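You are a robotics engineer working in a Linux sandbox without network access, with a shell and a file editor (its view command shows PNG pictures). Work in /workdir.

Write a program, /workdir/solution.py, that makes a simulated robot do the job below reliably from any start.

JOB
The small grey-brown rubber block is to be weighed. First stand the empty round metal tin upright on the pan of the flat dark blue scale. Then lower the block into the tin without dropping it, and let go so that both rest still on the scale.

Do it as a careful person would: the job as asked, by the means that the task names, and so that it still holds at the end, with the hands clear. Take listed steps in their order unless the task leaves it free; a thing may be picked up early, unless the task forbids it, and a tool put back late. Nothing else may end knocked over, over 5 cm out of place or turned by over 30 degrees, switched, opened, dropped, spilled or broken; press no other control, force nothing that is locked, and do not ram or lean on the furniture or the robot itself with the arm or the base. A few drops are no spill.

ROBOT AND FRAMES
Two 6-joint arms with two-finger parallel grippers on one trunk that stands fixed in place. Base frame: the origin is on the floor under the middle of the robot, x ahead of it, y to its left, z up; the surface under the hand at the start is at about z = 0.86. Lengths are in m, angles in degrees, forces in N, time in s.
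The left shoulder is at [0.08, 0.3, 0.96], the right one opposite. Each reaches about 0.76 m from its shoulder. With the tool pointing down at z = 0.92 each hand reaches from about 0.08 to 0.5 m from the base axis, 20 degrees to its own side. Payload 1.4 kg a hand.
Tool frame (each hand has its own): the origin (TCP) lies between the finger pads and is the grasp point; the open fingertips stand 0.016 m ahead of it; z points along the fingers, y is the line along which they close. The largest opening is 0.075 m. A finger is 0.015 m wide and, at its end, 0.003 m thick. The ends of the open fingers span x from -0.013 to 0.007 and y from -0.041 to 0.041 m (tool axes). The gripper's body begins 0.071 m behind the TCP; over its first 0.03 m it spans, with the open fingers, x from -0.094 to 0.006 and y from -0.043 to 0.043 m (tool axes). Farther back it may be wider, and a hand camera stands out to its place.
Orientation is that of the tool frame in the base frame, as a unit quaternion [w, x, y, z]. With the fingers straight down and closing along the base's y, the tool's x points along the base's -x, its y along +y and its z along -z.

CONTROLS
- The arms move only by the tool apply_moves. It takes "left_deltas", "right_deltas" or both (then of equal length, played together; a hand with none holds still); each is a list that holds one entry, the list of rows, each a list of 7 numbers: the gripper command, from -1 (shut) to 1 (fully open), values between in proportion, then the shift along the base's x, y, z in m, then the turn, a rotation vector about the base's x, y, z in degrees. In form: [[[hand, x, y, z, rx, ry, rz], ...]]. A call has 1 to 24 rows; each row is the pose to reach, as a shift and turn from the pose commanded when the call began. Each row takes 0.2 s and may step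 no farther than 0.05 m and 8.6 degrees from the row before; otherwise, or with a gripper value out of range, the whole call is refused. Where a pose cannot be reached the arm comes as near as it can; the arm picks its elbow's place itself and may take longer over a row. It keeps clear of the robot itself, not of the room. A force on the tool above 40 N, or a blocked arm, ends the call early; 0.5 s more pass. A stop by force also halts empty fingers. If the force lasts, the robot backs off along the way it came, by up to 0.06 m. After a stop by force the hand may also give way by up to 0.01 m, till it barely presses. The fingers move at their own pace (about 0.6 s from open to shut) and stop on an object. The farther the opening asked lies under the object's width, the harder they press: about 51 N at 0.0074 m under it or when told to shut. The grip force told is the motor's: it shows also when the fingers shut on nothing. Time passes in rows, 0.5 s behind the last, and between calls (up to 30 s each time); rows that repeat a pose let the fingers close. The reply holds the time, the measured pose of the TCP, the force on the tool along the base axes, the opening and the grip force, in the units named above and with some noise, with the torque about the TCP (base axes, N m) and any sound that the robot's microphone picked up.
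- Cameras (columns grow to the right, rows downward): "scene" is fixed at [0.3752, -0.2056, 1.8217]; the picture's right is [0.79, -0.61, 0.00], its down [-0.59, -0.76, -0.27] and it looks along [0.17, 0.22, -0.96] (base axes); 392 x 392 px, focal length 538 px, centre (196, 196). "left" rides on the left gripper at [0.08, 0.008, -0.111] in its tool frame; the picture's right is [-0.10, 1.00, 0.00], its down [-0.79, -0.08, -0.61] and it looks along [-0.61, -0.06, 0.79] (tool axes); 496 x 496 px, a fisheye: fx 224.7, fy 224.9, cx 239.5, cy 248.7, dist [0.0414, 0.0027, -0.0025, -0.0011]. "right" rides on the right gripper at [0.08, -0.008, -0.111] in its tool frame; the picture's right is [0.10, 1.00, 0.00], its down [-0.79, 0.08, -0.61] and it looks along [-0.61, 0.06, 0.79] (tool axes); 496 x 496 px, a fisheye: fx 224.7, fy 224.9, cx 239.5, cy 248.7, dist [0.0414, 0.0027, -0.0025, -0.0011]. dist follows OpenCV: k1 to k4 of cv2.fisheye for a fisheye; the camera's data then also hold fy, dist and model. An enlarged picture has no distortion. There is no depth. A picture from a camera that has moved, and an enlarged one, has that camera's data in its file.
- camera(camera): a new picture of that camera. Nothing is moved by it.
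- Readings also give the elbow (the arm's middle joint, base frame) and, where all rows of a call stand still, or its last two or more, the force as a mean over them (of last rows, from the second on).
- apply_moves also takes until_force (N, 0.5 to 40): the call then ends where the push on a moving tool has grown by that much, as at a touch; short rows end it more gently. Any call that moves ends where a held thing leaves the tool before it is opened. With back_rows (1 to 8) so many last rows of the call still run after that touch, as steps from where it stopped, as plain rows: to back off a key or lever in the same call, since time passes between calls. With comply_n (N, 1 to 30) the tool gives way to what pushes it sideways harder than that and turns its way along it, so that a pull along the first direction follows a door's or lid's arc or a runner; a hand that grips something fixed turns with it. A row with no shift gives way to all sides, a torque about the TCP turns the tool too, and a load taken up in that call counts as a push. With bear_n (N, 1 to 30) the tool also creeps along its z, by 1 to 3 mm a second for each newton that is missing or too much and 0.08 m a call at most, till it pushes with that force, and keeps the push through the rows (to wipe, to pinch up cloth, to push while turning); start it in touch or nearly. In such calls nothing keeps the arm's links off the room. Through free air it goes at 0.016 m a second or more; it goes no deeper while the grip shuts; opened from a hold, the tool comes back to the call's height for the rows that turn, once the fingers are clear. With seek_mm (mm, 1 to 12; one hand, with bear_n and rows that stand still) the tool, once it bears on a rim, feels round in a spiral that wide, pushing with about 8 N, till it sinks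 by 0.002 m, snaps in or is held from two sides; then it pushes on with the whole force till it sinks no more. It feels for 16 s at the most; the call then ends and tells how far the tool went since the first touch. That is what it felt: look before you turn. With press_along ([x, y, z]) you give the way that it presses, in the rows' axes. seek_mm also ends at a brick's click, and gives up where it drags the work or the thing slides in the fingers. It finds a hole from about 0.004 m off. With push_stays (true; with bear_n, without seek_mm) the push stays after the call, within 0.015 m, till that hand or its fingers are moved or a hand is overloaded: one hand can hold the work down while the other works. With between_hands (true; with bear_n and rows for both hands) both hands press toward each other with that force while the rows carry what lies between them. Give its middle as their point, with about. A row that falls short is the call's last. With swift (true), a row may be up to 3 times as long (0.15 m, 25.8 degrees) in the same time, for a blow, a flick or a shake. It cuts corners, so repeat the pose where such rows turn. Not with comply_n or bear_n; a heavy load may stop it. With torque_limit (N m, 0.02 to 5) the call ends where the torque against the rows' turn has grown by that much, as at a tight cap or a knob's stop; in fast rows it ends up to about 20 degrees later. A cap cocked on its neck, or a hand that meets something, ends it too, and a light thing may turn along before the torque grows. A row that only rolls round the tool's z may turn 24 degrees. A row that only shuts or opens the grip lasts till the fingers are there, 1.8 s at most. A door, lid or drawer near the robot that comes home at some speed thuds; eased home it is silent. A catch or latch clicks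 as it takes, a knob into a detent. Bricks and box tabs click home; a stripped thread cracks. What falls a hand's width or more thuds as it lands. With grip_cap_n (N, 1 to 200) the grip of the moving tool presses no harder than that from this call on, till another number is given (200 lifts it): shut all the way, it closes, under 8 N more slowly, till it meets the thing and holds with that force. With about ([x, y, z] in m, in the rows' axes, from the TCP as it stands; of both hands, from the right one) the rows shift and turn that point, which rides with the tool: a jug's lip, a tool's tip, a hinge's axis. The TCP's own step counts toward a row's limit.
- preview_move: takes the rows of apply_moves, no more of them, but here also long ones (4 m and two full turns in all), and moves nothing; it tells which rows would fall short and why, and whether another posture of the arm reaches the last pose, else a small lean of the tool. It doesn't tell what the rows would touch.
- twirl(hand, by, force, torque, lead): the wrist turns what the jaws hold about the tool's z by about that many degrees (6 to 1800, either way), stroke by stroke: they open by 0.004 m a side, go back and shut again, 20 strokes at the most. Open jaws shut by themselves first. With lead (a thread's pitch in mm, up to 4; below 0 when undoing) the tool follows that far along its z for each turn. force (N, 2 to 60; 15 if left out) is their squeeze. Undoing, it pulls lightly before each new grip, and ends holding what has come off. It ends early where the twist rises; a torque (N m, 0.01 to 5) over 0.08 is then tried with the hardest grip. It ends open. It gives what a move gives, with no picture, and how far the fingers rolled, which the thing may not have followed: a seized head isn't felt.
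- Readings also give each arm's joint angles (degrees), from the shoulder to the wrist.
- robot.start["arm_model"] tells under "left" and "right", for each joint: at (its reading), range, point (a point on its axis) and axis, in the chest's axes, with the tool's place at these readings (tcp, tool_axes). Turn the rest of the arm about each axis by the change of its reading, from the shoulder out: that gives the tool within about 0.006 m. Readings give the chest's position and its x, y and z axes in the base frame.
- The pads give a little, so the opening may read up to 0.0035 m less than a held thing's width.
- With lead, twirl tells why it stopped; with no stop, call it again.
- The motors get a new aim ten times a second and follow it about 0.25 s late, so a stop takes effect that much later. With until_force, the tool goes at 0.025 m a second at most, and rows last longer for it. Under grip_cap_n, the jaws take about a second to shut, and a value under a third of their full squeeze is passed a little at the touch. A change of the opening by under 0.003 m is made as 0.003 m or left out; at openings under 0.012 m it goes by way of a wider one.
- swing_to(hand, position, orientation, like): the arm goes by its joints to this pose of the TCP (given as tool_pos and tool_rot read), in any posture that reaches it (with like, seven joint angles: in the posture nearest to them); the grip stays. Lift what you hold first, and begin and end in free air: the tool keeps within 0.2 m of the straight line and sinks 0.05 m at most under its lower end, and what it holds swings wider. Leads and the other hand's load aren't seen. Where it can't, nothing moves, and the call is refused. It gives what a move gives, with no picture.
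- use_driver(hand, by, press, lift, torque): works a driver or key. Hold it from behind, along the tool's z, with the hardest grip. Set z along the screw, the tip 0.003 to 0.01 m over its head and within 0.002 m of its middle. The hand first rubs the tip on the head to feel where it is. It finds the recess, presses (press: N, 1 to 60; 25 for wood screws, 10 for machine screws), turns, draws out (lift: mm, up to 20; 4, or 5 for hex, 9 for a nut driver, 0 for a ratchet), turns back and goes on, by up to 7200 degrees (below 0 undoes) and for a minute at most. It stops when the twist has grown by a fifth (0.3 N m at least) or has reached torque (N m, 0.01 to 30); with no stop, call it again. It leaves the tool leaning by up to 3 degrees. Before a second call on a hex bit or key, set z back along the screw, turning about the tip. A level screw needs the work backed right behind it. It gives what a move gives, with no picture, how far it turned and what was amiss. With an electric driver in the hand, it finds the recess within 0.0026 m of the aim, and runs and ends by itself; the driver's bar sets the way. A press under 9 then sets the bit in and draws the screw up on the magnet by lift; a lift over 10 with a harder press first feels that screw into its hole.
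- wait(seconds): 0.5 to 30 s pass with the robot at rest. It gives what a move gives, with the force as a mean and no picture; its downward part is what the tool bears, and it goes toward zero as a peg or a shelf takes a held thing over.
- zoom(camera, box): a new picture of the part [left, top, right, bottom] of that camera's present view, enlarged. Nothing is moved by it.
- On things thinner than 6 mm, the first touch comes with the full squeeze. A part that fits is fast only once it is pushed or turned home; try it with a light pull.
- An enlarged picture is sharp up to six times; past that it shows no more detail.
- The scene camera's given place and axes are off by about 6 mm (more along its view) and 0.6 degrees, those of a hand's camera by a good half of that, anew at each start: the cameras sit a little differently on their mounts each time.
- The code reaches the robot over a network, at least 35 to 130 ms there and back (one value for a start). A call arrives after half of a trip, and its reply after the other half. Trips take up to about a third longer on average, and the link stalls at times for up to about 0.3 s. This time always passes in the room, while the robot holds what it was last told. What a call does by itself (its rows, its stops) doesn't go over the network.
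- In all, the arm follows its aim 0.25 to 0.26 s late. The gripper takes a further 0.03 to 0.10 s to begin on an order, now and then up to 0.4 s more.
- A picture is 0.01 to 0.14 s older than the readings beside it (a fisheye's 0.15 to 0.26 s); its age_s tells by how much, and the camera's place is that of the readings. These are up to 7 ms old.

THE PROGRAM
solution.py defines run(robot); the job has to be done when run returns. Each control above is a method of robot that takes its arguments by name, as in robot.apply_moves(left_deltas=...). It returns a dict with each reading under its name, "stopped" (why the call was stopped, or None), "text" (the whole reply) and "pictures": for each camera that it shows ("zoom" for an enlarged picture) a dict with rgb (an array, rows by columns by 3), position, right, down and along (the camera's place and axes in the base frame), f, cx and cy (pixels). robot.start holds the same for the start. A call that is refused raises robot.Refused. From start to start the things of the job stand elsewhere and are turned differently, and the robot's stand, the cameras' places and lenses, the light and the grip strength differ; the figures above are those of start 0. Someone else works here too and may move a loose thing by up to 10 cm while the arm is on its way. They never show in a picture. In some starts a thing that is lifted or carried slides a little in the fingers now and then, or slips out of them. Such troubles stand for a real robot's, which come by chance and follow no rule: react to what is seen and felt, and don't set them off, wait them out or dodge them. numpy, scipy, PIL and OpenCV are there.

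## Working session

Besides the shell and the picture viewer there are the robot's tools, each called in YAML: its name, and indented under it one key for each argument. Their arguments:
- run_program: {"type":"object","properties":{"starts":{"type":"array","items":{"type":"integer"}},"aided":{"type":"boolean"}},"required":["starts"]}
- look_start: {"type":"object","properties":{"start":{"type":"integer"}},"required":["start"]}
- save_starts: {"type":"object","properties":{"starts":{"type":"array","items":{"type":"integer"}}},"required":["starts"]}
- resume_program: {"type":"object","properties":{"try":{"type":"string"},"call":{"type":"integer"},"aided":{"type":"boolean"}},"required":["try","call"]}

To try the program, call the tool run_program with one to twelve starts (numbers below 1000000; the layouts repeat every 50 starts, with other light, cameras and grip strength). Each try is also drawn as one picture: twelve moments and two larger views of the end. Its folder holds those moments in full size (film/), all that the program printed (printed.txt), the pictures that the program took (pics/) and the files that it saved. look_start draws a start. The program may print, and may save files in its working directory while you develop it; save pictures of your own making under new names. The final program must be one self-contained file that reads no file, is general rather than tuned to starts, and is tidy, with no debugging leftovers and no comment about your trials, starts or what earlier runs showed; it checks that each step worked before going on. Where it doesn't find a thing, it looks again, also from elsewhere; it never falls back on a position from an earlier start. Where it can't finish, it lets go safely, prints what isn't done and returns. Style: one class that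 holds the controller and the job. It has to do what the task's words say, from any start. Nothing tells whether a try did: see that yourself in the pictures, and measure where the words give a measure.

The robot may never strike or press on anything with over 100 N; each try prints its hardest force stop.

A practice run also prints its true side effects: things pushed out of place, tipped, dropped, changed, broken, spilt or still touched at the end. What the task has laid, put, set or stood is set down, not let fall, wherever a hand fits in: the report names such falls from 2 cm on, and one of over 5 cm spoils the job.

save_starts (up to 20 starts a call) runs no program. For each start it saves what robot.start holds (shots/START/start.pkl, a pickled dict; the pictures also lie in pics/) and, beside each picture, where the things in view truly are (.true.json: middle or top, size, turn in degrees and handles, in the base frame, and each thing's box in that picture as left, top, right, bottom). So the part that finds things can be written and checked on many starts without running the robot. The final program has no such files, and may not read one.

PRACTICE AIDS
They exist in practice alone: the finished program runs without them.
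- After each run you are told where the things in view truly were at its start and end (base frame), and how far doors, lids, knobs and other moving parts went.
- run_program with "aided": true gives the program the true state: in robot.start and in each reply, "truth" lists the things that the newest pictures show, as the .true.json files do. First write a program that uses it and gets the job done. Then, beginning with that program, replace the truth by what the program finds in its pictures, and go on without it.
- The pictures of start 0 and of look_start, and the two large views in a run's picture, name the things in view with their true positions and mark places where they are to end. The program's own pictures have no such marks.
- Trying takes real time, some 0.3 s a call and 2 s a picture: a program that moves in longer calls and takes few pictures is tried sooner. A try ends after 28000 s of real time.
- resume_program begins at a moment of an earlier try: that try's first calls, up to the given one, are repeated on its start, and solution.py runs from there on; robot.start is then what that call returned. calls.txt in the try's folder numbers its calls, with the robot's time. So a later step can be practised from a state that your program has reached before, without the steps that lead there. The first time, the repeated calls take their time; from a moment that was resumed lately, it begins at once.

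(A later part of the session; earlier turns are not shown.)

```bash
cd /workdir && cat build.sh && wc -l src/*.py dev/debug.py && cat src/a_geom.py src/b_vision.py
```

```text
#!/bin/bash
cd /workdir
python - "$@" <<'PY'
import sys,glob
s='\n\n\n'.join(open(f).read().strip('\n') for f in sorted(glob.glob('src/*.py')))+'\n'
for f in sys.argv[1:]: s+=open(f).read()
open('solution.py','w').write(s); compile(s,'solution.py','exec')
PY
  155 src/a_geom.py
  295 src/b_vision.py
   80 src/c_arm.py
  148 src/d_plan.py
  406 src/e_ctl.py
   60 dev/debug.py
 1144 total
"""Weigh the rubber block: stand the tin on the scale's pan, then lower the block into it.

Poses are 4 x 4 matrices in the base frame; most helpers also take stacks of them.
A thing's own frame has its origin in the middle of its foot and z upward.
"""
from types import SimpleNamespace

import cv2
import numpy as np
from scipy.ndimage import maximum_filter1d, uniform_filter1d
from scipy.optimize import linprog
from scipy.spatial import ConvexHull
from scipy.spatial.transform import Rotation

ARMS = ("left", "right")
BENCH = 0.86
TIN_FLOOR = 0.004
PAN_MIDDLE, PAN_SIZE = np.array([0.018, 0.0]), np.array([0.19, 0.216])
DISPLAY_MIDDLE = np.array([-0.1, 0.0])
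FULL_OPENING = 0.075
FINGER_TIP = 0.016


# ---------------------------------------------------------------- geometry

def unit(v):
    return v / np.maximum(np.linalg.norm(v, axis=-1, keepdims=True), 1e-12)


def shift(x=0.0, y=0.0, z=0.0):
    place = np.stack(np.broadcast_arrays(x, y, z), -1)
    pose = np.tile(np.eye(4), place.shape[:-1] + (1, 1))
    pose[..., :3, 3] = place
    return pose


def turn(axis, degrees):
    """A turn about the axis 0, 1 or 2."""
    angle, i, j = np.radians(degrees), (axis + 1) % 3, (axis + 2) % 3
    pose = np.tile(np.eye(4), np.shape(angle) + (1, 1))
    pose[..., i, i] = pose[..., j, j] = np.cos(angle)
    pose[..., j, i], pose[..., i, j] = np.sin(angle), -np.sin(angle)
    return pose


def nudged(pose, twist):
    """The pose shifted by twist[:3] and turned about its own origin by twist[3:] (radians)."""
    out = pose.copy()
    out[:3, :3] = Rotation.from_rotvec(twist[3:]).as_matrix() @ pose[:3, :3]
    out[:3, 3] += twist[:3]
    return out


def twist_between(start, end):
    spin = Rotation.from_matrix(end[:3, :3] @ start[:3, :3].T).as_rotvec()
    return np.r_[end[:3, 3] - start[:3, 3], spin]


def carried(pose, points):
    return points @ np.swapaxes(pose[..., :3, :3], -1, -2) + pose[..., None, :3, 3]


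def yaw_of(pose):
    return np.degrees(np.arctan2(pose[..., 1, 0], pose[..., 0, 0]))


def lean_of(pose):
    return np.degrees(np.arccos(np.clip(pose[2, 2], -1, 1)))


def hand_axes(tilt, lean=0.0):
    """Fingers down, then tilted forward about their closing line, then leant to the left."""
    return turn(0, lean) @ turn(1, 180 - np.asarray(tilt, float))


def lifted(pose, height):
    return shift(z=height) @ pose


# ---------------------------------------------------------------- shapes

def slab(name, size, corner, layers):
    """A shape with round corners; layers lists (height, inset) along its side."""
    arc = np.radians(np.linspace(0, 90, 13))
    surface = [[sx * (size[0] / 2 - corner + (corner - inset) * np.cos(a)),
                sy * (size[1] / 2 - corner + (corner - inset) * np.sin(a)), z]
               for sx in (1, -1) for sy in (1, -1) for z, inset in layers for a in arc]
    return SimpleNamespace(name=name, size=np.array(size), corner=corner, surface=np.array(surface))


def rubber(width, height, radius=0.007):
    low = [(radius * (1 - np.sin(a)), radius * (1 - np.cos(a))) for a in np.radians(np.linspace(0, 90, 5))]
    return slab("block", [0.078, width, height], radius, low + [(height - z, inset) for z, inset in low])


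SCALE = slab("scale", [0.27, 0.24, 0.022], 0.018, [(0.018, 0.001), (0.022, 0.001)])
TIN = slab("tin", [0.11, 0.11, 0.05], 0.055, [(0.0, 0.005), (0.05, 0.0)])
TIN_TAPER = 5.5
BLOCK, BLOCK_ON_EDGE = rubber(0.052, 0.022), rubber(0.022, 0.052)
FINGERS = SimpleNamespace(name="fingers")

# A finger's outline as its hand's camera sees it: tool x, distance from the pad's face, tool z.
FINGER = np.array([[-26.6, 0, -15], [-19.9, 0, -4], [-13.7, 0, 4], [-6.6, 0, 12], [6.6, -0.6, 12],
                   [7, 2.2, 12], [4.3, 6.6, 0], [4.3, 8.9, -12], [4.3, 14.1, -24], [4.3, 18.2, -34]]) / 1000
FINGER_ROOT = np.array([[7, 0, -60], [7, 30, -50], [-94, 0, -45], [-94, 30, -45], [-60, 0, -35]]) / 1000


def finger_points(points, opening, side):
    return (points + [0, opening / 2, 0]) * [1, side, 1]


def hand_balls(opening):
    """Balls (tool x, y, z and radius) that stand for a hand; the first four are the fingers' ends."""
    finger = np.array([[0, 2, 12, 3], [-4, 3, 0, 5], [-10, 5, -15, 9], [-20, 10, -35, 16], [-70, 10, -52, 20]]) / 1000
    body = np.array([[0, 35, -80, 28], [0, -35, -80, 28], [-70, 35, -85, 28], [-70, -35, -85, 28],
                     [90, 0, -118, 22], [45, 0, -130, 15], [-44, 0, -166, 45]]) / 1000
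    fingers = [(ball + [0, opening / 2, 0, 0]) * [1, side, 1, 1] for ball in finger for side in (1, -1)]
    return np.vstack([fingers, body])


def gap(thing, points, level=False):
    """How far points lie outside a thing or, with level, outside its outline as seen from above."""
    shape, local = thing.shape, (points - thing.pose[:3, 3]) @ thing.pose[:3, :3]
    beyond = np.abs(local[..., :2]) - shape.size[:2] / 2 + shape.corner
    aside = np.linalg.norm(np.maximum(beyond, 0), axis=-1) + np.minimum(beyond.max(-1), 0) - shape.corner
    if level:
        return aside
    above = local[..., 2] - shape.size[2]
    return np.hypot(np.maximum(aside, 0), np.maximum(above, 0)) + np.minimum(np.maximum(aside, above), 0)


def others(things, *names):
    return [thing for name, thing in things.items() if name not in names]


def middle_of(thing):
    return carried(thing.pose, np.array([[0, 0, thing.shape.size[2] / 2]]))[0]


def resting(shape, pose, things):
    """The pose that a level thing takes there: on the bench, on the scale, across its edge or in the tin."""
    tin, scale = things.get("tin"), things.get("scale")
    pose = lifted(pose, BENCH - pose[2, 3])
    if shape is SCALE or scale is None:
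        return pose
    if shape.name == "block" and tin and gap(tin, pose[:3, 3], level=True) < -0.02:
        return lifted(pose, tin.pose[2, 3] + TIN_FLOOR - BENCH)
    if gap(scale, pose[:3, 3], level=True) < 0:
        return lifted(pose, SCALE.size[2])
    foot = shape.surface[shape.surface[:, 2] == 0]
    ground = SCALE.size[2] * (gap(scale, carried(pose, foot), level=True) < -0.003)
    if not ground.any():
        return pose
    x, y, z = linprog([0, 0, 1], -np.c_[foot[:, :2], np.ones(len(foot))], -ground, bounds=(-1, 1)).x
    return pose @ nudged(shift(z=z), np.r_[0, 0, 0, np.arctan(y), -np.arctan(x), 0])
# ---------------------------------------------------------------- pictures

DIRECTIONS = 16
ZENITH = np.array([0, 0, 10.0])
LIES = {"scale": [SCALE], "tin": [TIN], "block": [BLOCK, BLOCK_ON_EDGE]}
LEAST_MATCH = {"scale": 0.3, "tin": 0.5, "block": 0.38}
LEAST_CLOSE_MATCH = {"scale": 0.3, "tin": 0.45, "block": 0.3}
TINTS = {"scale": (-1.0, -0.15), "tin": (-0.25, 0.04), "block": (0.02, 0.35)}


def redness(rgb):
    """Log of red over blue: its differences don't depend on exposure or colour cast."""
    return np.log((rgb[..., 0] + 12) / (rgb[..., 2] + 12))


def make_view(picture):
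    pose = np.eye(4)
    axes = np.transpose([picture["right"], picture["down"], picture["along"]])
    pose[:3, :3], pose[:3, 3] = Rotation.from_matrix(axes).as_matrix(), picture["position"]
    rgb = picture["rgb"].astype(np.float32)
    view = SimpleNamespace(pose=pose, rgb=rgb, edges={},
                           focal=np.array([picture["f"], picture.get("fy", picture["f"])]),
                           centre=np.array([picture["cx"], picture["cy"]]) - 0.5,
                           dist=picture["dist"] if picture.get("model") == "fisheye" else None)
    view.free = np.zeros(rgb.shape[:2], np.uint8)
    view.free[3:-3, 3:-3] = 1
    if view.dist is not None:
        lit = cv2.GaussianBlur(rgb.max(2), (0, 0), 2) > 12
        rows, columns = np.indices(rgb.shape[:2])
        inner = np.hypot(columns - view.centre[0], rows - view.centre[1]) < 0.45 * len(rgb)
        view.free &= cv2.erode((lit | inner).astype(np.uint8), np.ones((13, 13), np.uint8))
    return view


def project(view, points):
    local = (points - view.pose[:3, 3]) @ view.pose[:3, :3]
    if view.dist is None:
        return view.centre + view.focal * local[..., :2] / np.maximum(local[..., 2:], 1e-3)
    aside = np.maximum(np.hypot(local[..., 0], local[..., 1]), 1e-9)
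    angle = np.arctan2(aside, local[..., 2])
    bent = np.minimum(angle, 1.7)
    bent = angle * (1 + sum(k * bent ** (2 * i + 2) for i, k in enumerate(view.dist)))
    return view.centre + view.focal * local[..., :2] * (bent / aside)[..., None]


def sample(image, pixels):
    grid = np.atleast_3d(pixels if pixels.ndim == 3 else pixels[None]).astype(np.float32)
    values = cv2.remap(image, grid[..., 0], grid[..., 1], cv2.INTER_LINEAR)
    return values if pixels.ndim == 3 else values[0]


def cover(view, points, margin=3):
    """A mask of the pixels that the convex body through these points hides."""
    mask = np.zeros_like(view.free)
    border = silhouette(points, view.pose[:3, 3], 60)[0]
    polygon = np.clip(project(view, border), -2000, 2000).round().astype(np.int32)
    cv2.fillPoly(mask, [polygon], 1)
    cv2.polylines(mask, [polygon], True, 1, 2 * margin)
    return mask


def edge_maps(view, kind):
    """For each outward direction, how much each pixel looks like an edge of this kind of thing."""
    if kind not in view.edges:
        level = cv2.GaussianBlur(view.rgb, (0, 0), 7) + 12

        def slopes(mix, blur):
            smooth = cv2.GaussianBlur(view.rgb, (0, 0), blur)
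            return [cv2.Sobel(smooth, cv2.CV_32F, i, 1 - i, scale=0.125) / level @ np.float32(mix) for i in (1, 0)]

        def soft(value, half):
            value = np.maximum(value, 0)
            return value / (value + half)

        (bx, by), (rx, ry) = slopes([0.3, 0.4, 0.3], 0.7), slopes([1, 0, -1], 1.3)
        maps = []
        for angle in np.arange(DIRECTIONS) * 2 * np.pi / DIRECTIONS:
            c, s = float(np.cos(angle)), float(np.sin(angle))
            step, askew = c * bx + s * by, 0.6 * np.abs(c * by - s * bx) + 0.004
            tint = c * rx + s * ry
            tint = np.sign(tint) * np.maximum(np.abs(tint) - 0.5 * np.abs(c * ry - s * rx), 0)
            if kind == "scale":
                maps.append(soft(tint - 0.005, 0.04))
            elif kind == "block":
                by_tint = soft(-tint - 0.002, 0.012) * (0.5 + 0.7 * soft(np.abs(step) - askew, 0.03))
                maps.append(np.maximum(by_tint, soft(step - askew - 0.03, 0.2)))
            elif kind == "tin":
                maps.append(soft(np.abs(step) - askew, 0.025))
            else:
                maps.append(soft(step - askew, 0.08))
        view.edges[kind] = np.array(maps)
    return view.edges[kind]


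def widened(maps, radius):
    kernel = cv2.getStructuringElement(cv2.MORPH_ELLIPSE, (2 * radius + 1,) * 2)
    return np.array([cv2.GaussianBlur(cv2.dilate(m, kernel), (0, 0), 0.7 * radius) for m in maps])


def direction_index(normals):
    angle = np.arctan2(normals[:, 1], normals[:, 0])
    return np.round(angle * DIRECTIONS / (2 * np.pi)).astype(int) % DIRECTIONS


def spaced(line, eye, count):
    """Points and tangents along a line, evenly spaced as seen from the eye."""
    run = np.r_[0, np.cumsum(np.linalg.norm(np.diff(unit(line - eye), axis=0), axis=1))]
    marks = (np.arange(count) + 0.5) / count * run[-1]
    before, after = (np.stack([np.interp(marks + d * run[-1], run, axis) for axis in line.T], 1)
                     for d in (-1e-3, 1e-3))
    return (before + after) / 2, unit(after - before)


def silhouette(points, eye, count):
    """The outline of a convex body, running clockwise in the picture."""
    rays = unit(points - eye)
    hull = ConvexHull(np.vstack([rays, np.zeros(3)]), qhull_options="QJ")
    border = np.setdiff1d(hull.simplices[(hull.simplices == len(rays)).any(1)], len(rays))
    ahead = unit(rays[border].mean(0))
    right = unit(np.cross(ahead, [0.3, 0.5, 0.1]))
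    order = border[np.argsort(np.arctan2(rays[border] @ np.cross(ahead, right), rays[border] @ right))]
    return spaced(points[np.r_[order, order[0]]], eye, count)


def contour(shape, eye):
    """Edge points and tangents of a shape, in its own frame, for an eye in that frame."""
    if shape is FINGERS:
        parts = [spaced(finger_points(FINGER, FULL_OPENING, side)[::side], eye, 50) for side in (1, -1)]
        return tuple(np.vstack(part) for part in zip(*parts))
    points, tangents = silhouette(shape.surface, eye, 200 if shape is SCALE else 100)
    if shape is TIN:
        angle = np.linspace(2 * np.pi, 0, 97)
        rim = np.c_[(TIN.corner - 0.0006) * np.c_[np.cos(angle), np.sin(angle)], np.full(97, TIN.size[2])]
        rim_points, rim_tangents = spaced(rim, eye, 120)
        wall = points[:, 2] < TIN.size[2] - 0.004
        points, tangents = np.vstack([rim_points, points[wall][::2]]), np.vstack([rim_tangents, tangents[wall][::2]])
    return points, tangents


def drawn(view, shape, pose, modes):
    """A thing's edge in the picture: pixels, outward normals and their motion under each mode."""
    points, tangents = contour(shape, carried(np.linalg.inv(pose), view.pose[None, :3, 3])[0])
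    points = carried(pose, points)
    pixels = project(view, points)
    along = unit(project(view, points + 1e-4 * tangents @ pose[:3, :3].T) - pixels)
    motion = np.stack([project(view, points + 1e-2 * (m[:3] + np.cross(m[3:], points - pose[:3, 3]))) - pixels
                       for m in modes], -1) / 1e-2
    return pixels, np.c_[along[:, 1], -along[:, 0]], motion


def looked_up(maps, index, pixels):
    """Bilinear values of maps[index[i]] at pixels[i, ...]."""
    _, height, width = maps.shape
    grid = np.clip(pixels, 0, [width - 1, height - 1])
    grid[..., 1] += index[:, None] * height
    return sample(maps.reshape(-1, width), grid)


def refine(view, shape, guess, modes, amounts, free):
    """Pull a thing's edge onto the nearest edges in the picture."""
    maps = edge_maps(view, shape.name)
    for reach in (6, 5, 4, 3, 2, 2):
        pixels, normals, motion = drawn(view, shape, nudged(guess, amounts @ modes), modes)
        steps = np.arange(-reach, reach + 0.1, 0.5)
        lines = pixels[:, None] + steps[:, None] * normals[:, None]
        strength = looked_up(maps, direction_index(normals), lines)
        best = steps[(strength * np.exp(-0.5 * (steps / reach) ** 2)).argmax(1)]
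        peak = strength ** 4 * (np.abs(steps - best[:, None]) < 1.6)
        offset = peak @ steps / (peak.sum(1) + 1e-12)
        shown = sample(free, pixels) > 0
        found = shown * peak.max(1) ** 0.25
        slope = np.einsum("nd,ndk->nk", normals, motion)
        change = np.zeros(len(modes))
        for _ in range(5):
            weight = 0.5 * found / (1 + ((offset - slope @ change) / (0.35 * reach)) ** 2)
            firmness = slope.T @ (slope * weight[:, None]) + np.eye(len(modes))
            change = np.linalg.solve(firmness, slope.T @ (weight * offset) - amounts)
        amounts = amounts + change
    match = (found * np.exp(-0.5 * (offset - slope @ change) ** 2)).sum() / max(shown.sum(), 0.3 * len(shown))
    return SimpleNamespace(shape=shape, pose=nudged(guess, amounts @ modes), match=match, shown=shown.mean(),
                           surprise=np.linalg.norm(amounts))


def fit(view, shape, guess, modes, hidden=0):
    """Find a thing near a guess. Each mode is a twist by which the guess may well be off."""
    modes = np.asarray(modes, float)
    free = view.free * (1 - hidden)
    pixels, normals, motion = drawn(view, shape, guess, modes)
    index = direction_index(normals)
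    spread = np.median(np.linalg.norm(motion, axis=(1, 2)))
    rng = np.random.default_rng(0)
    trials = np.vstack([np.zeros(len(modes)), 1.4 * rng.standard_normal((3000, len(modes)))])
    for radius in (int(np.clip(spread / 4, 2, 7)), 2, 1):
        maps = np.where(free, widened(edge_maps(view, shape.name), radius), np.float32(0.2))
        score = looked_up(maps, index, pixels[:, None] + np.swapaxes(motion @ trials.T, 1, 2)).mean(0)
        score -= 0.002 * (trials ** 2).sum(1)
        leaders = trials[np.argsort(-score)[:60]]
        scatter = np.minimum(0.5, 1.2 * radius / np.maximum(np.abs(motion).max(1).mean(0), 1e-6))
        trials = np.repeat(leaders, 40, 0) + scatter * rng.standard_normal((2400, len(modes)))
    starts = [np.zeros(len(modes))]
    for leader in leaders:
        if len(starts) < 5 and all(np.abs(motion @ (leader - s)).mean() > 2 for s in starts):
            starts.append(leader)
    fits = [refine(view, shape, guess, modes, s, free) for s in starts]
    return max(fits, key=lambda f: f.match - 0.003 * f.surprise ** 2)


def loose(shifts, degrees, axes=np.eye(3), lever=np.zeros(3)):
    """Modes for shifts along and turns about three axes; the lever leads from their pivot to the thing."""
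    scales = np.r_[shifts, np.radians(degrees)]
    modes = (scales[:, None] * np.kron(np.eye(2), axes[:3, :3].T))[scales > 0]
    modes[:, :3] += np.cross(modes[:, 3:], lever)
    return modes


def plan_view(view, height, pitch):
    """The work area at one height, redrawn as seen from straight above."""
    x, y = np.meshgrid(np.arange(0.2, 0.95, pitch), np.arange(-0.55, 0.55, pitch))
    pixels = project(view, np.dstack([x, y, np.full(x.shape, height)]))
    free = cv2.erode(sample(view.free, pixels), np.ones((5, 5), np.uint8))
    return SimpleNamespace(x=x, y=y, free=free, rgb=sample(view.rgb, pixels), edges={})


def patch(view, pose, half_size, height):
    """The colours on a level rectangle of a thing."""
    x, y = np.meshgrid(*(np.linspace(-h, h, 15) for h in half_size))
    return sample(view.rgb, project(view, carried(pose, np.c_[x.ravel(), y.ravel(), np.full(x.size, height)])))


def tint(view, thing):
    """How much redder a thing is than most of the work area. Of the tin, only what lies near its wall counts."""
    plan, shape = plan_view(view, BENCH, 0.01), thing.shape
    usual = redness(plan.rgb)[(plan.free > 0) & (plan.x > 0.45)]
    part = 0.85 if shape is TIN else 0.55
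    ring = silhouette(shape.surface, ZENITH, 100)[0] * [part, part, 0] + [0, 0, shape.size[2]]
    own = redness(sample(view.rgb, project(view, carried(thing.pose, ring))))
    return np.median(own) - np.percentile(usual, 60)


def candidates(view, shape, count):
    """The likeliest poses of a thing on the bench, by the outline of its top."""
    pitch = 0.004 if shape is SCALE else 0.002
    plan = plan_view(view, BENCH + shape.size[2], pitch)
    maps = widened(edge_maps(plan, shape.name) * plan.free, 1)
    pad = int(shape.size[0] / pitch)
    maps = np.pad(maps, ((0, 0), (pad, pad), (pad, pad)))
    points, tangents = silhouette(shape.surface, ZENITH, 48)
    yaws = {"scale": np.arange(-90, 90, 3), "tin": [0], "block": np.arange(-90, 90, 7.5)}[shape.name]
    height, width = plan.x.shape
    scores = np.zeros((len(yaws), height, width), np.float32)
    for score, yaw in zip(scores, yaws):
        offsets = np.round(carried(turn(2, yaw), points) / pitch).astype(int) + pad
        normals = carried(turn(2, yaw + 90), tangents)
        for (i, j, _), k in zip(offsets, direction_index(normals)):
            score += maps[k, j:j + height, i:i + width]
    best, poses = scores.max(0), []
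    for _ in range(count):
        at = np.unravel_index(best.argmax(), best.shape)
        poses.append(shift(plan.x[at], plan.y[at], BENCH) @ turn(2, yaws[scores[:, at[0], at[1]].argmax()]))
        best[np.hypot(plan.x - plan.x[at], plan.y - plan.y[at]) < 0.02] = 0
    return poses


def search(view, name, things):
    """The best sighting of the scale, the tin or the block anywhere in a view, or None."""
    eye, sightings = view.pose[:3, 3], []
    for shape in LIES[name]:
        for pose in candidates(view, shape, 1 if shape is SCALE else 3):
            top = pose[:3, 3] + [0, 0, shape.size[2]]
            rise = resting(shape, pose, things)[2, 3] - BENCH
            guess = resting(shape, shift(*(eye - top) * rise / (eye[2] - top[2])) @ pose, things)
            lean = 4 if lean_of(guess) > 1 else 0
            seen = fit(view, shape, guess, loose([0.004, 0.004, 0.003], [lean, lean, 3 * (shape is not TIN)]))
            seen.pose[2, 3] = guess[2, 3]
            sightings.append(seen)
    low, high = TINTS[name]
    sightings = [seen for seen in sightings if seen.match > LEAST_MATCH[name] and low < tint(view, seen) < high]
    return max(sightings, key=lambda seen: seen.match, default=None)


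def empty_places(view, name, things, front):
    """Poses with room for this thing on the bare bench, which reaches at least to x = front."""
    pitch = 0.004
    plan = plan_view(view, BENCH, pitch)
    ground = np.dstack([plan.x, plan.y, np.full(plan.x.shape, BENCH)])
    smooth = np.log(cv2.GaussianBlur(plan.rgb, (0, 0), 1) + 12)
    steps = cv2.morphologyEx(smooth, cv2.MORPH_GRADIENT, np.ones((3, 3), np.uint8)).max(2)
    bare = ((steps < 0.12) & (plan.free > 0) | (gap(things[name], ground, level=True) < 0.025)) & (plan.x > front)
    for other in others(things, name):
        bare &= gap(other, ground, level=True) > 0.008
    labels = cv2.connectedComponents(bare.astype(np.uint8), connectivity=4)[1]
    bench = labels == np.bincount(labels[bare], minlength=1).argmax()
    room = cv2.distanceTransform((bench & bare).astype(np.uint8), cv2.DIST_L2, 5) * pitch
    places = ground[::5, ::5][room[::5, ::5] > (0.058 if name == "tin" else 0.046)]
    return shift(*places[(places[:, 0] < 0.66) & (np.abs(places[:, 1]) < 0.22)].T)
```

```bash
cd /workdir && cat src/c_arm.py src/d_plan.py
```

```text
# ---------------------------------------------------------------- arms

SAG = np.array([-0.006, 0.0, -0.013])  # where the soft joints leave the tool, from the aim of the motors
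TIPPING_GAIN = 0.016  # the reach that can be counted on from tipping a held block up


def make_arm(name, model, chest):
    """An arm's link lengths and limits, and the errors of its readings (none known yet)."""
    point, axis = np.array(model["point"]) + chest, np.array(model["axis"])
    wrist = point[6] + axis[6] * ((point[5] - point[6]) @ axis[6])
    upper, fore = point[3] - point[1], point[4] - point[3]
    bend = np.degrees(np.arccos(unit(upper) @ unit(fore)))
    return SimpleNamespace(
        name=name, side=1 if name == "left" else -1, base=point[0, :2], height=point[1, 2],
        shoulder=np.linalg.norm(point[1, :2] - point[0, :2]),
        upper=np.linalg.norm(upper), fore=np.linalg.norm(fore), neck=np.linalg.norm(wrist - point[4]),
        wrist=(wrist - chest - model["tcp"]) @ np.array(model["tool_axes"]).T,
        straight=model["at"][3] - bend, limits=np.array(model["range"]),
        error=np.eye(4), mount=np.zeros(3), command=None, opening=FULL_OPENING, load=None,
        parked=False, calibrated=False, troubled=False, failures=[])


def bearing(arm, pose):
    return np.degrees(np.arctan2(pose[..., 1, 3] - arm.base[1], pose[..., 0, 3] - arm.base[0]))


def distance(arm, pose):
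    return np.linalg.norm(pose[..., :2, 3] - arm.base, axis=-1)


def corrected(arm, pose, inverse=False):
    """The true pose for a read one, or the inverse. The error turns with the arm's first joint."""
    swing = turn(2, bearing(arm, pose))[..., :3, :3]
    spin = arm.error[:3, :3].T if inverse else arm.error[:3, :3]
    out = pose.copy()
    out[..., :3, :3] = swing @ spin @ np.swapaxes(swing, -1, -2) @ pose[..., :3, :3]
    out[..., :3, 3] += swing @ arm.error[:3, 3] * (-1 if inverse else 1)
    return out


def slack(arm, pose):
    """How far inside its limits the arm is at a true pose, in m (a degree counts as 2 mm)."""
    pose = corrected(arm, pose, inverse=True)
    wrist = carried(pose, arm.wrist[None])[..., 0, :] - np.r_[arm.base, arm.height]
    axes = turn(2, -np.degrees(np.arctan2(wrist[..., 1], wrist[..., 0])))[..., :3, :3] @ pose[..., :3, :3]
    pitch, yaw = np.arctan2(axes[..., 0, 2], axes[..., 2, 2]) % (2 * np.pi), np.arcsin(axes[..., 1, 2])
    roll = np.arctan2(axes[..., 1, 0], axes[..., 1, 1])
    out = np.hypot(wrist[..., 0], wrist[..., 1]) - SAG[0] - arm.shoulder - arm.neck * np.sin(pitch)
    up = wrist[..., 2] - SAG[2] - arm.neck * np.cos(pitch)
    span = np.hypot(out, up)
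    bend = np.arccos(np.clip((span ** 2 - arm.upper ** 2 - arm.fore ** 2) / (2 * arm.upper * arm.fore), -1, 1))
    raised = np.arctan2(out, up) - np.arctan2(arm.fore * np.sin(bend), arm.upper + arm.fore * np.cos(bend))
    wrist_pitch = np.degrees(pitch - raised - bend) - arm.straight
    spare = np.min([arm.limits[4, 1] - np.abs(wrist_pitch), 75 - np.degrees(np.abs(yaw)),
                    arm.limits[6, 1] - 5 - np.degrees(np.abs(roll))], 0)
    return np.min([arm.upper + arm.fore - span, span - 0.2, 0.002 * spare], 0)


def within_reach(arm, pose, margin=0.004):
    """The pose, drawn in toward the arm's base as far as it takes to reach it. A held block is first tipped up a little."""
    x, y = unit(arm.base - pose[:2, 3])
    tips = np.arange(0, 7, 0.5) if arm.load and arm.load.shape is not TIN else [0]
    tipped = [nudged(pose, np.radians([0, 0, 0, -y * tip, x * tip, 0])) for tip in tips]
    steps = np.arange(0, 0.15, 0.001)
    poses = np.concatenate([tipped, shift(steps * x, steps * y) @ tipped[-1]])
    return poses[np.argmax(np.minimum(slack(arm, poses), margin))]


def arc(arm, start, end, parts):
    """Poses between two, going round the arm's base and never rolling the hand through its back."""
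    def polar(pose):
        axes = turn(2, -bearing(arm, pose)) @ pose @ hand_axes(0).T
        return np.r_[bearing(arm, pose), distance(arm, pose), pose[2, 3],
                     Rotation.from_matrix(axes[:3, :3]).as_rotvec()]

    values = polar(start) + np.multiply.outer(parts, polar(end) - polar(start))
    return np.array([shift(*arm.base) @ turn(2, v[0]) @ nudged(shift(v[1], 0, v[2]) @ hand_axes(0), np.r_[0, 0, 0, v[3:]])
                     for v in values])


# ---------------------------------------------------------------- planning

RELAY_COST = 2.0


def tin_grip(side, tilt):
    """The tin's side wall between the fingers. A hand that leans outward reaches farther; the tin gives way to it."""
    wall, spins = shift(0, -0.0535 * side, 0.041), np.arange(0, 360, 10)
    picks = [(spin, wall @ hand_axes(tilt, lean * side), ((lean - TIN_TAPER) / 16) ** 2)
             for spin in spins for lean in (TIN_TAPER, 14, 22, 30, 38)]
    return SimpleNamespace(hold=picks[0][1], picks=picks, spins=spins, tilt=tilt, cost=((tilt - 30) / 28) ** 2,
                           opening=0.044, width=0.004)


def block_grip(shape, tilt):
    """The block's long sides between the fingers. They may close in off its middle, or askew, and it gives way."""
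    tips = shift(np.interp(tilt, [0, 20, 30, 38, 46], [-0.01, 0.002, 0.007, 0.012, 0.015]), 0,
                 max(np.interp(tilt, [30, 46], [0.007, 0.009]), shape.size[2] - 0.025))
    hold, spins = tips @ hand_axes(tilt) @ shift(z=-FINGER_TIP), np.array([0, 180])
    picks = [(spin, shift(y=aside) @ hold, (aside / 0.005) ** 2)
             for spin in spins for aside in (0, 0.004, -0.004, 0.008, -0.008)]
    picks += [(spin + skew, shift(-0.0001 * tilt) @ hold, 1 + (skew / 12) ** 2)
              for spin in spins for skew in (12, -12, 23, -23)]
    return SimpleNamespace(hold=hold, picks=picks, spins=spins, tilt=tilt, cost=((tilt - 22) / 40) ** 2,
                           opening=min(FULL_OPENING, shape.size[1] + 0.03), width=shape.size[1])


def grips(shape):
    """Ways to hold a shape. Each has the tool's pose while holding, and picks: turn, tool's pose and cost."""
    if shape is TIN:
        return [tin_grip(side, tilt) for side in (1, -1) for tilt in (20, 30, 38, 45, 50)]
    return [block_grip(shape, tilt) for tilt in (0, 10, 20, 25, 30, 34, 38, 42, 46)]


def tightness(tilt):
    """The cost of going into the tin with the fingers tilted so."""
    return np.interp(tilt, [-10, 0, 10, 20, 25, 30, 34, 38, 46, 55], [4, 1, 0.3, 0, 0.2, 0.7, 1.5, 2.8, 6, 16])


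def clearance(tools, balls, obstacles):
    """The least gap between a hand at these poses and the bench or the obstacles."""
    centres = carried(tools, balls[:, :3])
    gaps = [(centres[..., 4:, 2] - BENCH - balls[4:, 3]).min(-1)]
    return np.min(gaps + [(gap(thing, centres) - balls[:, 3]).min(-1) for thing in obstacles], 0)


def strain(arm, tools, opening, obstacles, rise=0.0):
    """The cost of tool poses that must also be reached so much higher: infinite where they can't be taken."""
    cost = np.full(tools.shape[:-2], np.inf)
    askew = (yaw_of(tools @ hand_axes(0) @ turn(2, 90)) - 90 - bearing(arm, tools) + 180) % 360 - 180
    likely = (np.abs(askew) < 115) & (distance(arm, tools) < 0.72)
    tools = tools[likely]
    spare = np.minimum(slack(arm, tools), slack(arm, lifted(tools, rise)) + TIPPING_GAIN) if rise else slack(arm, tools)
    room = clearance(tools, hand_balls(opening), obstacles)
    soft = (askew[likely] / 80) ** 2 + 2.5 * np.maximum(1 - spare / 0.03, 0) ** 2 + 2 * np.maximum(1 - room / 0.018, 0) ** 2
    cost[likely] = np.where((spare > 0.002) & (room > 0), soft, np.inf)
    return cost


def best_picks(arm, way, poses, obstacles):
    """For each pose of a thing, the cost, the turn and the tool's pose of the best way to close in on it."""
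    spins, tools, extra = map(np.array, zip(*way.picks))
    grasps = turn(2, spins) @ tools
    cost = strain(arm, poses[:, None] @ grasps, way.opening, obstacles) + extra
    return cost.min(1) + way.cost, spins[cost.argmin(1)], grasps[cost.argmin(1)]


def best_spins(arm, way, places, spins, obstacles, rise=0.0):
    """For each place, the cost and the pose with which a thing held so is best set down there."""
    cost = strain(arm, places[:, None] @ turn(2, spins) @ way.hold, way.opening, obstacles, rise)
    return cost.min(1), places @ turn(2, spins[cost.argmin(1)])


def into_tin(arm, way, tins, scale):
    cost, goals = best_spins(arm, way, lifted(tins, TIN_FLOOR), np.arange(0, 360, 5), [scale], TIN.size[2] + 0.004)
    return cost + tightness(way.tilt), goals


def fetches(arms, thing, obstacles, bare):
    """For each arm and grip, what it costs to get a thing into it: at once, or by a stop on the bare bench."""
    options = []
    for arm in arms:
        for way in grips(thing.shape):
            (cost,), (spin,), (grasp,) = best_picks(arm, way, thing.pose[None], obstacles)
            cost += sum(0.5 + (tilt == way.tilt) for name, tilt in arm.failures if name == thing.shape.name)
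            options.append(SimpleNamespace(arm=arm, way=way, spin=spin, grasp=grasp, pick=cost, cost=cost, stop=None))
    if len(bare):
        if thing.shape is not TIN:
            bare = (bare[:, None] @ turn(2, np.arange(0, 180, 15))).reshape(-1, 4, 4)
        able = [option for option in options if np.isfinite(option.pick)] or options[:1]
        legs = [best_spins(option.arm, option.way, bare, option.way.spins, obstacles) for option in able]
        there = np.array([option.pick + cost for option, (cost, _) in zip(able, legs)])
        trip = RELAY_COST + np.linalg.norm(bare[:, :2, 3] - thing.pose[:2, 3], axis=1)
        for option in options:
            if option.pick > there.min() + RELAY_COST:
                cost = there.min(0) + trip + best_picks(option.arm, option.way, bare, obstacles)[0]
                place = cost.argmin()
                if cost[place] < option.pick:
                    first = there[:, place].argmin()
                    option.cost, option.stop = cost[place], (able[first], legs[first][1][place])
    return options


def pan_places(arms, things, bare):
    """Places for the tin on the pan, and their cost: best near its middle, and in reach with the block."""
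    scale, block, half = things["scale"], things["block"], PAN_SIZE / 2 - TIN.corner
    offsets = np.stack(np.meshgrid(*(np.linspace(-h, h, 11) for h in half + 0.003)), -1).reshape(-1, 2)
    places = shift(*carried(scale.pose, np.c_[PAN_MIDDLE + offsets, np.full(len(offsets), SCALE.size[2])]).T)
    cost = (offsets ** 2).sum(1) / 0.035 ** 2 + 2 * (np.abs(offsets) > half - 0.004).sum(1)
    if not is_in_tin(things):
        later = [min(option.cost, 15) + into_tin(option.arm, option.way, shift(0.005) @ places, scale)[0]
                 for option in fetches(arms, block, [scale], bare["block"])]
        cost += np.minimum(np.min(later, 0), 40)
        cost[gap(block, places[:, :3, 3], level=True) < TIN.corner + 0.005] = np.inf
    return places, cost


def plan_step(name, arms, things, bare):
    """The next pick and placement: to the goal or, where that is too hard at once, to a stop on the way."""
    obstacles = others(things, name, *["block"] * is_in_tin(things))
    options = fetches(arms, things[name], obstacles, bare[name])
    if name == "tin":
        places, place_cost = pan_places(arms, things, bare)
        ends = [best_spins(option.arm, option.way, places, option.way.spins, obstacles) for option in options]
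    else:
        tin, place_cost = shift(*things["tin"].pose[:3, 3])[None], 0
        ends = [into_tin(option.arm, option.way, tin, things["scale"]) for option in options]
    total = np.array([option.cost + cost + place_cost for option, (cost, _) in zip(options, ends)])
    if not np.isfinite(total.min()):
        return None
    best, place = np.unravel_index(total.argmin(), total.shape)
    option, goal = options[best].stop or (options[best], ends[best][1][place])
    return SimpleNamespace(name=name, arm=option.arm, way=option.way, spin=option.spin, grasp=option.grasp,
                           goal=goal, final=options[best].stop is None, cost=total.min())


def off_middle(scale, pose):
    """How far a pose lies from the middle of the pan, along the scale's sides."""
    return np.abs((np.linalg.inv(scale.pose) @ pose)[:2, 3] - PAN_MIDDLE)


def is_on_pan(things):
    tin = things["tin"]
    return lean_of(tin.pose) < 6 and np.all(off_middle(things["scale"], tin.pose) < PAN_SIZE / 2 - TIN.corner + 0.01)


def is_in_tin(things):
    return bool(gap(things["tin"], middle_of(things["block"]), level=True) < -0.025)
```

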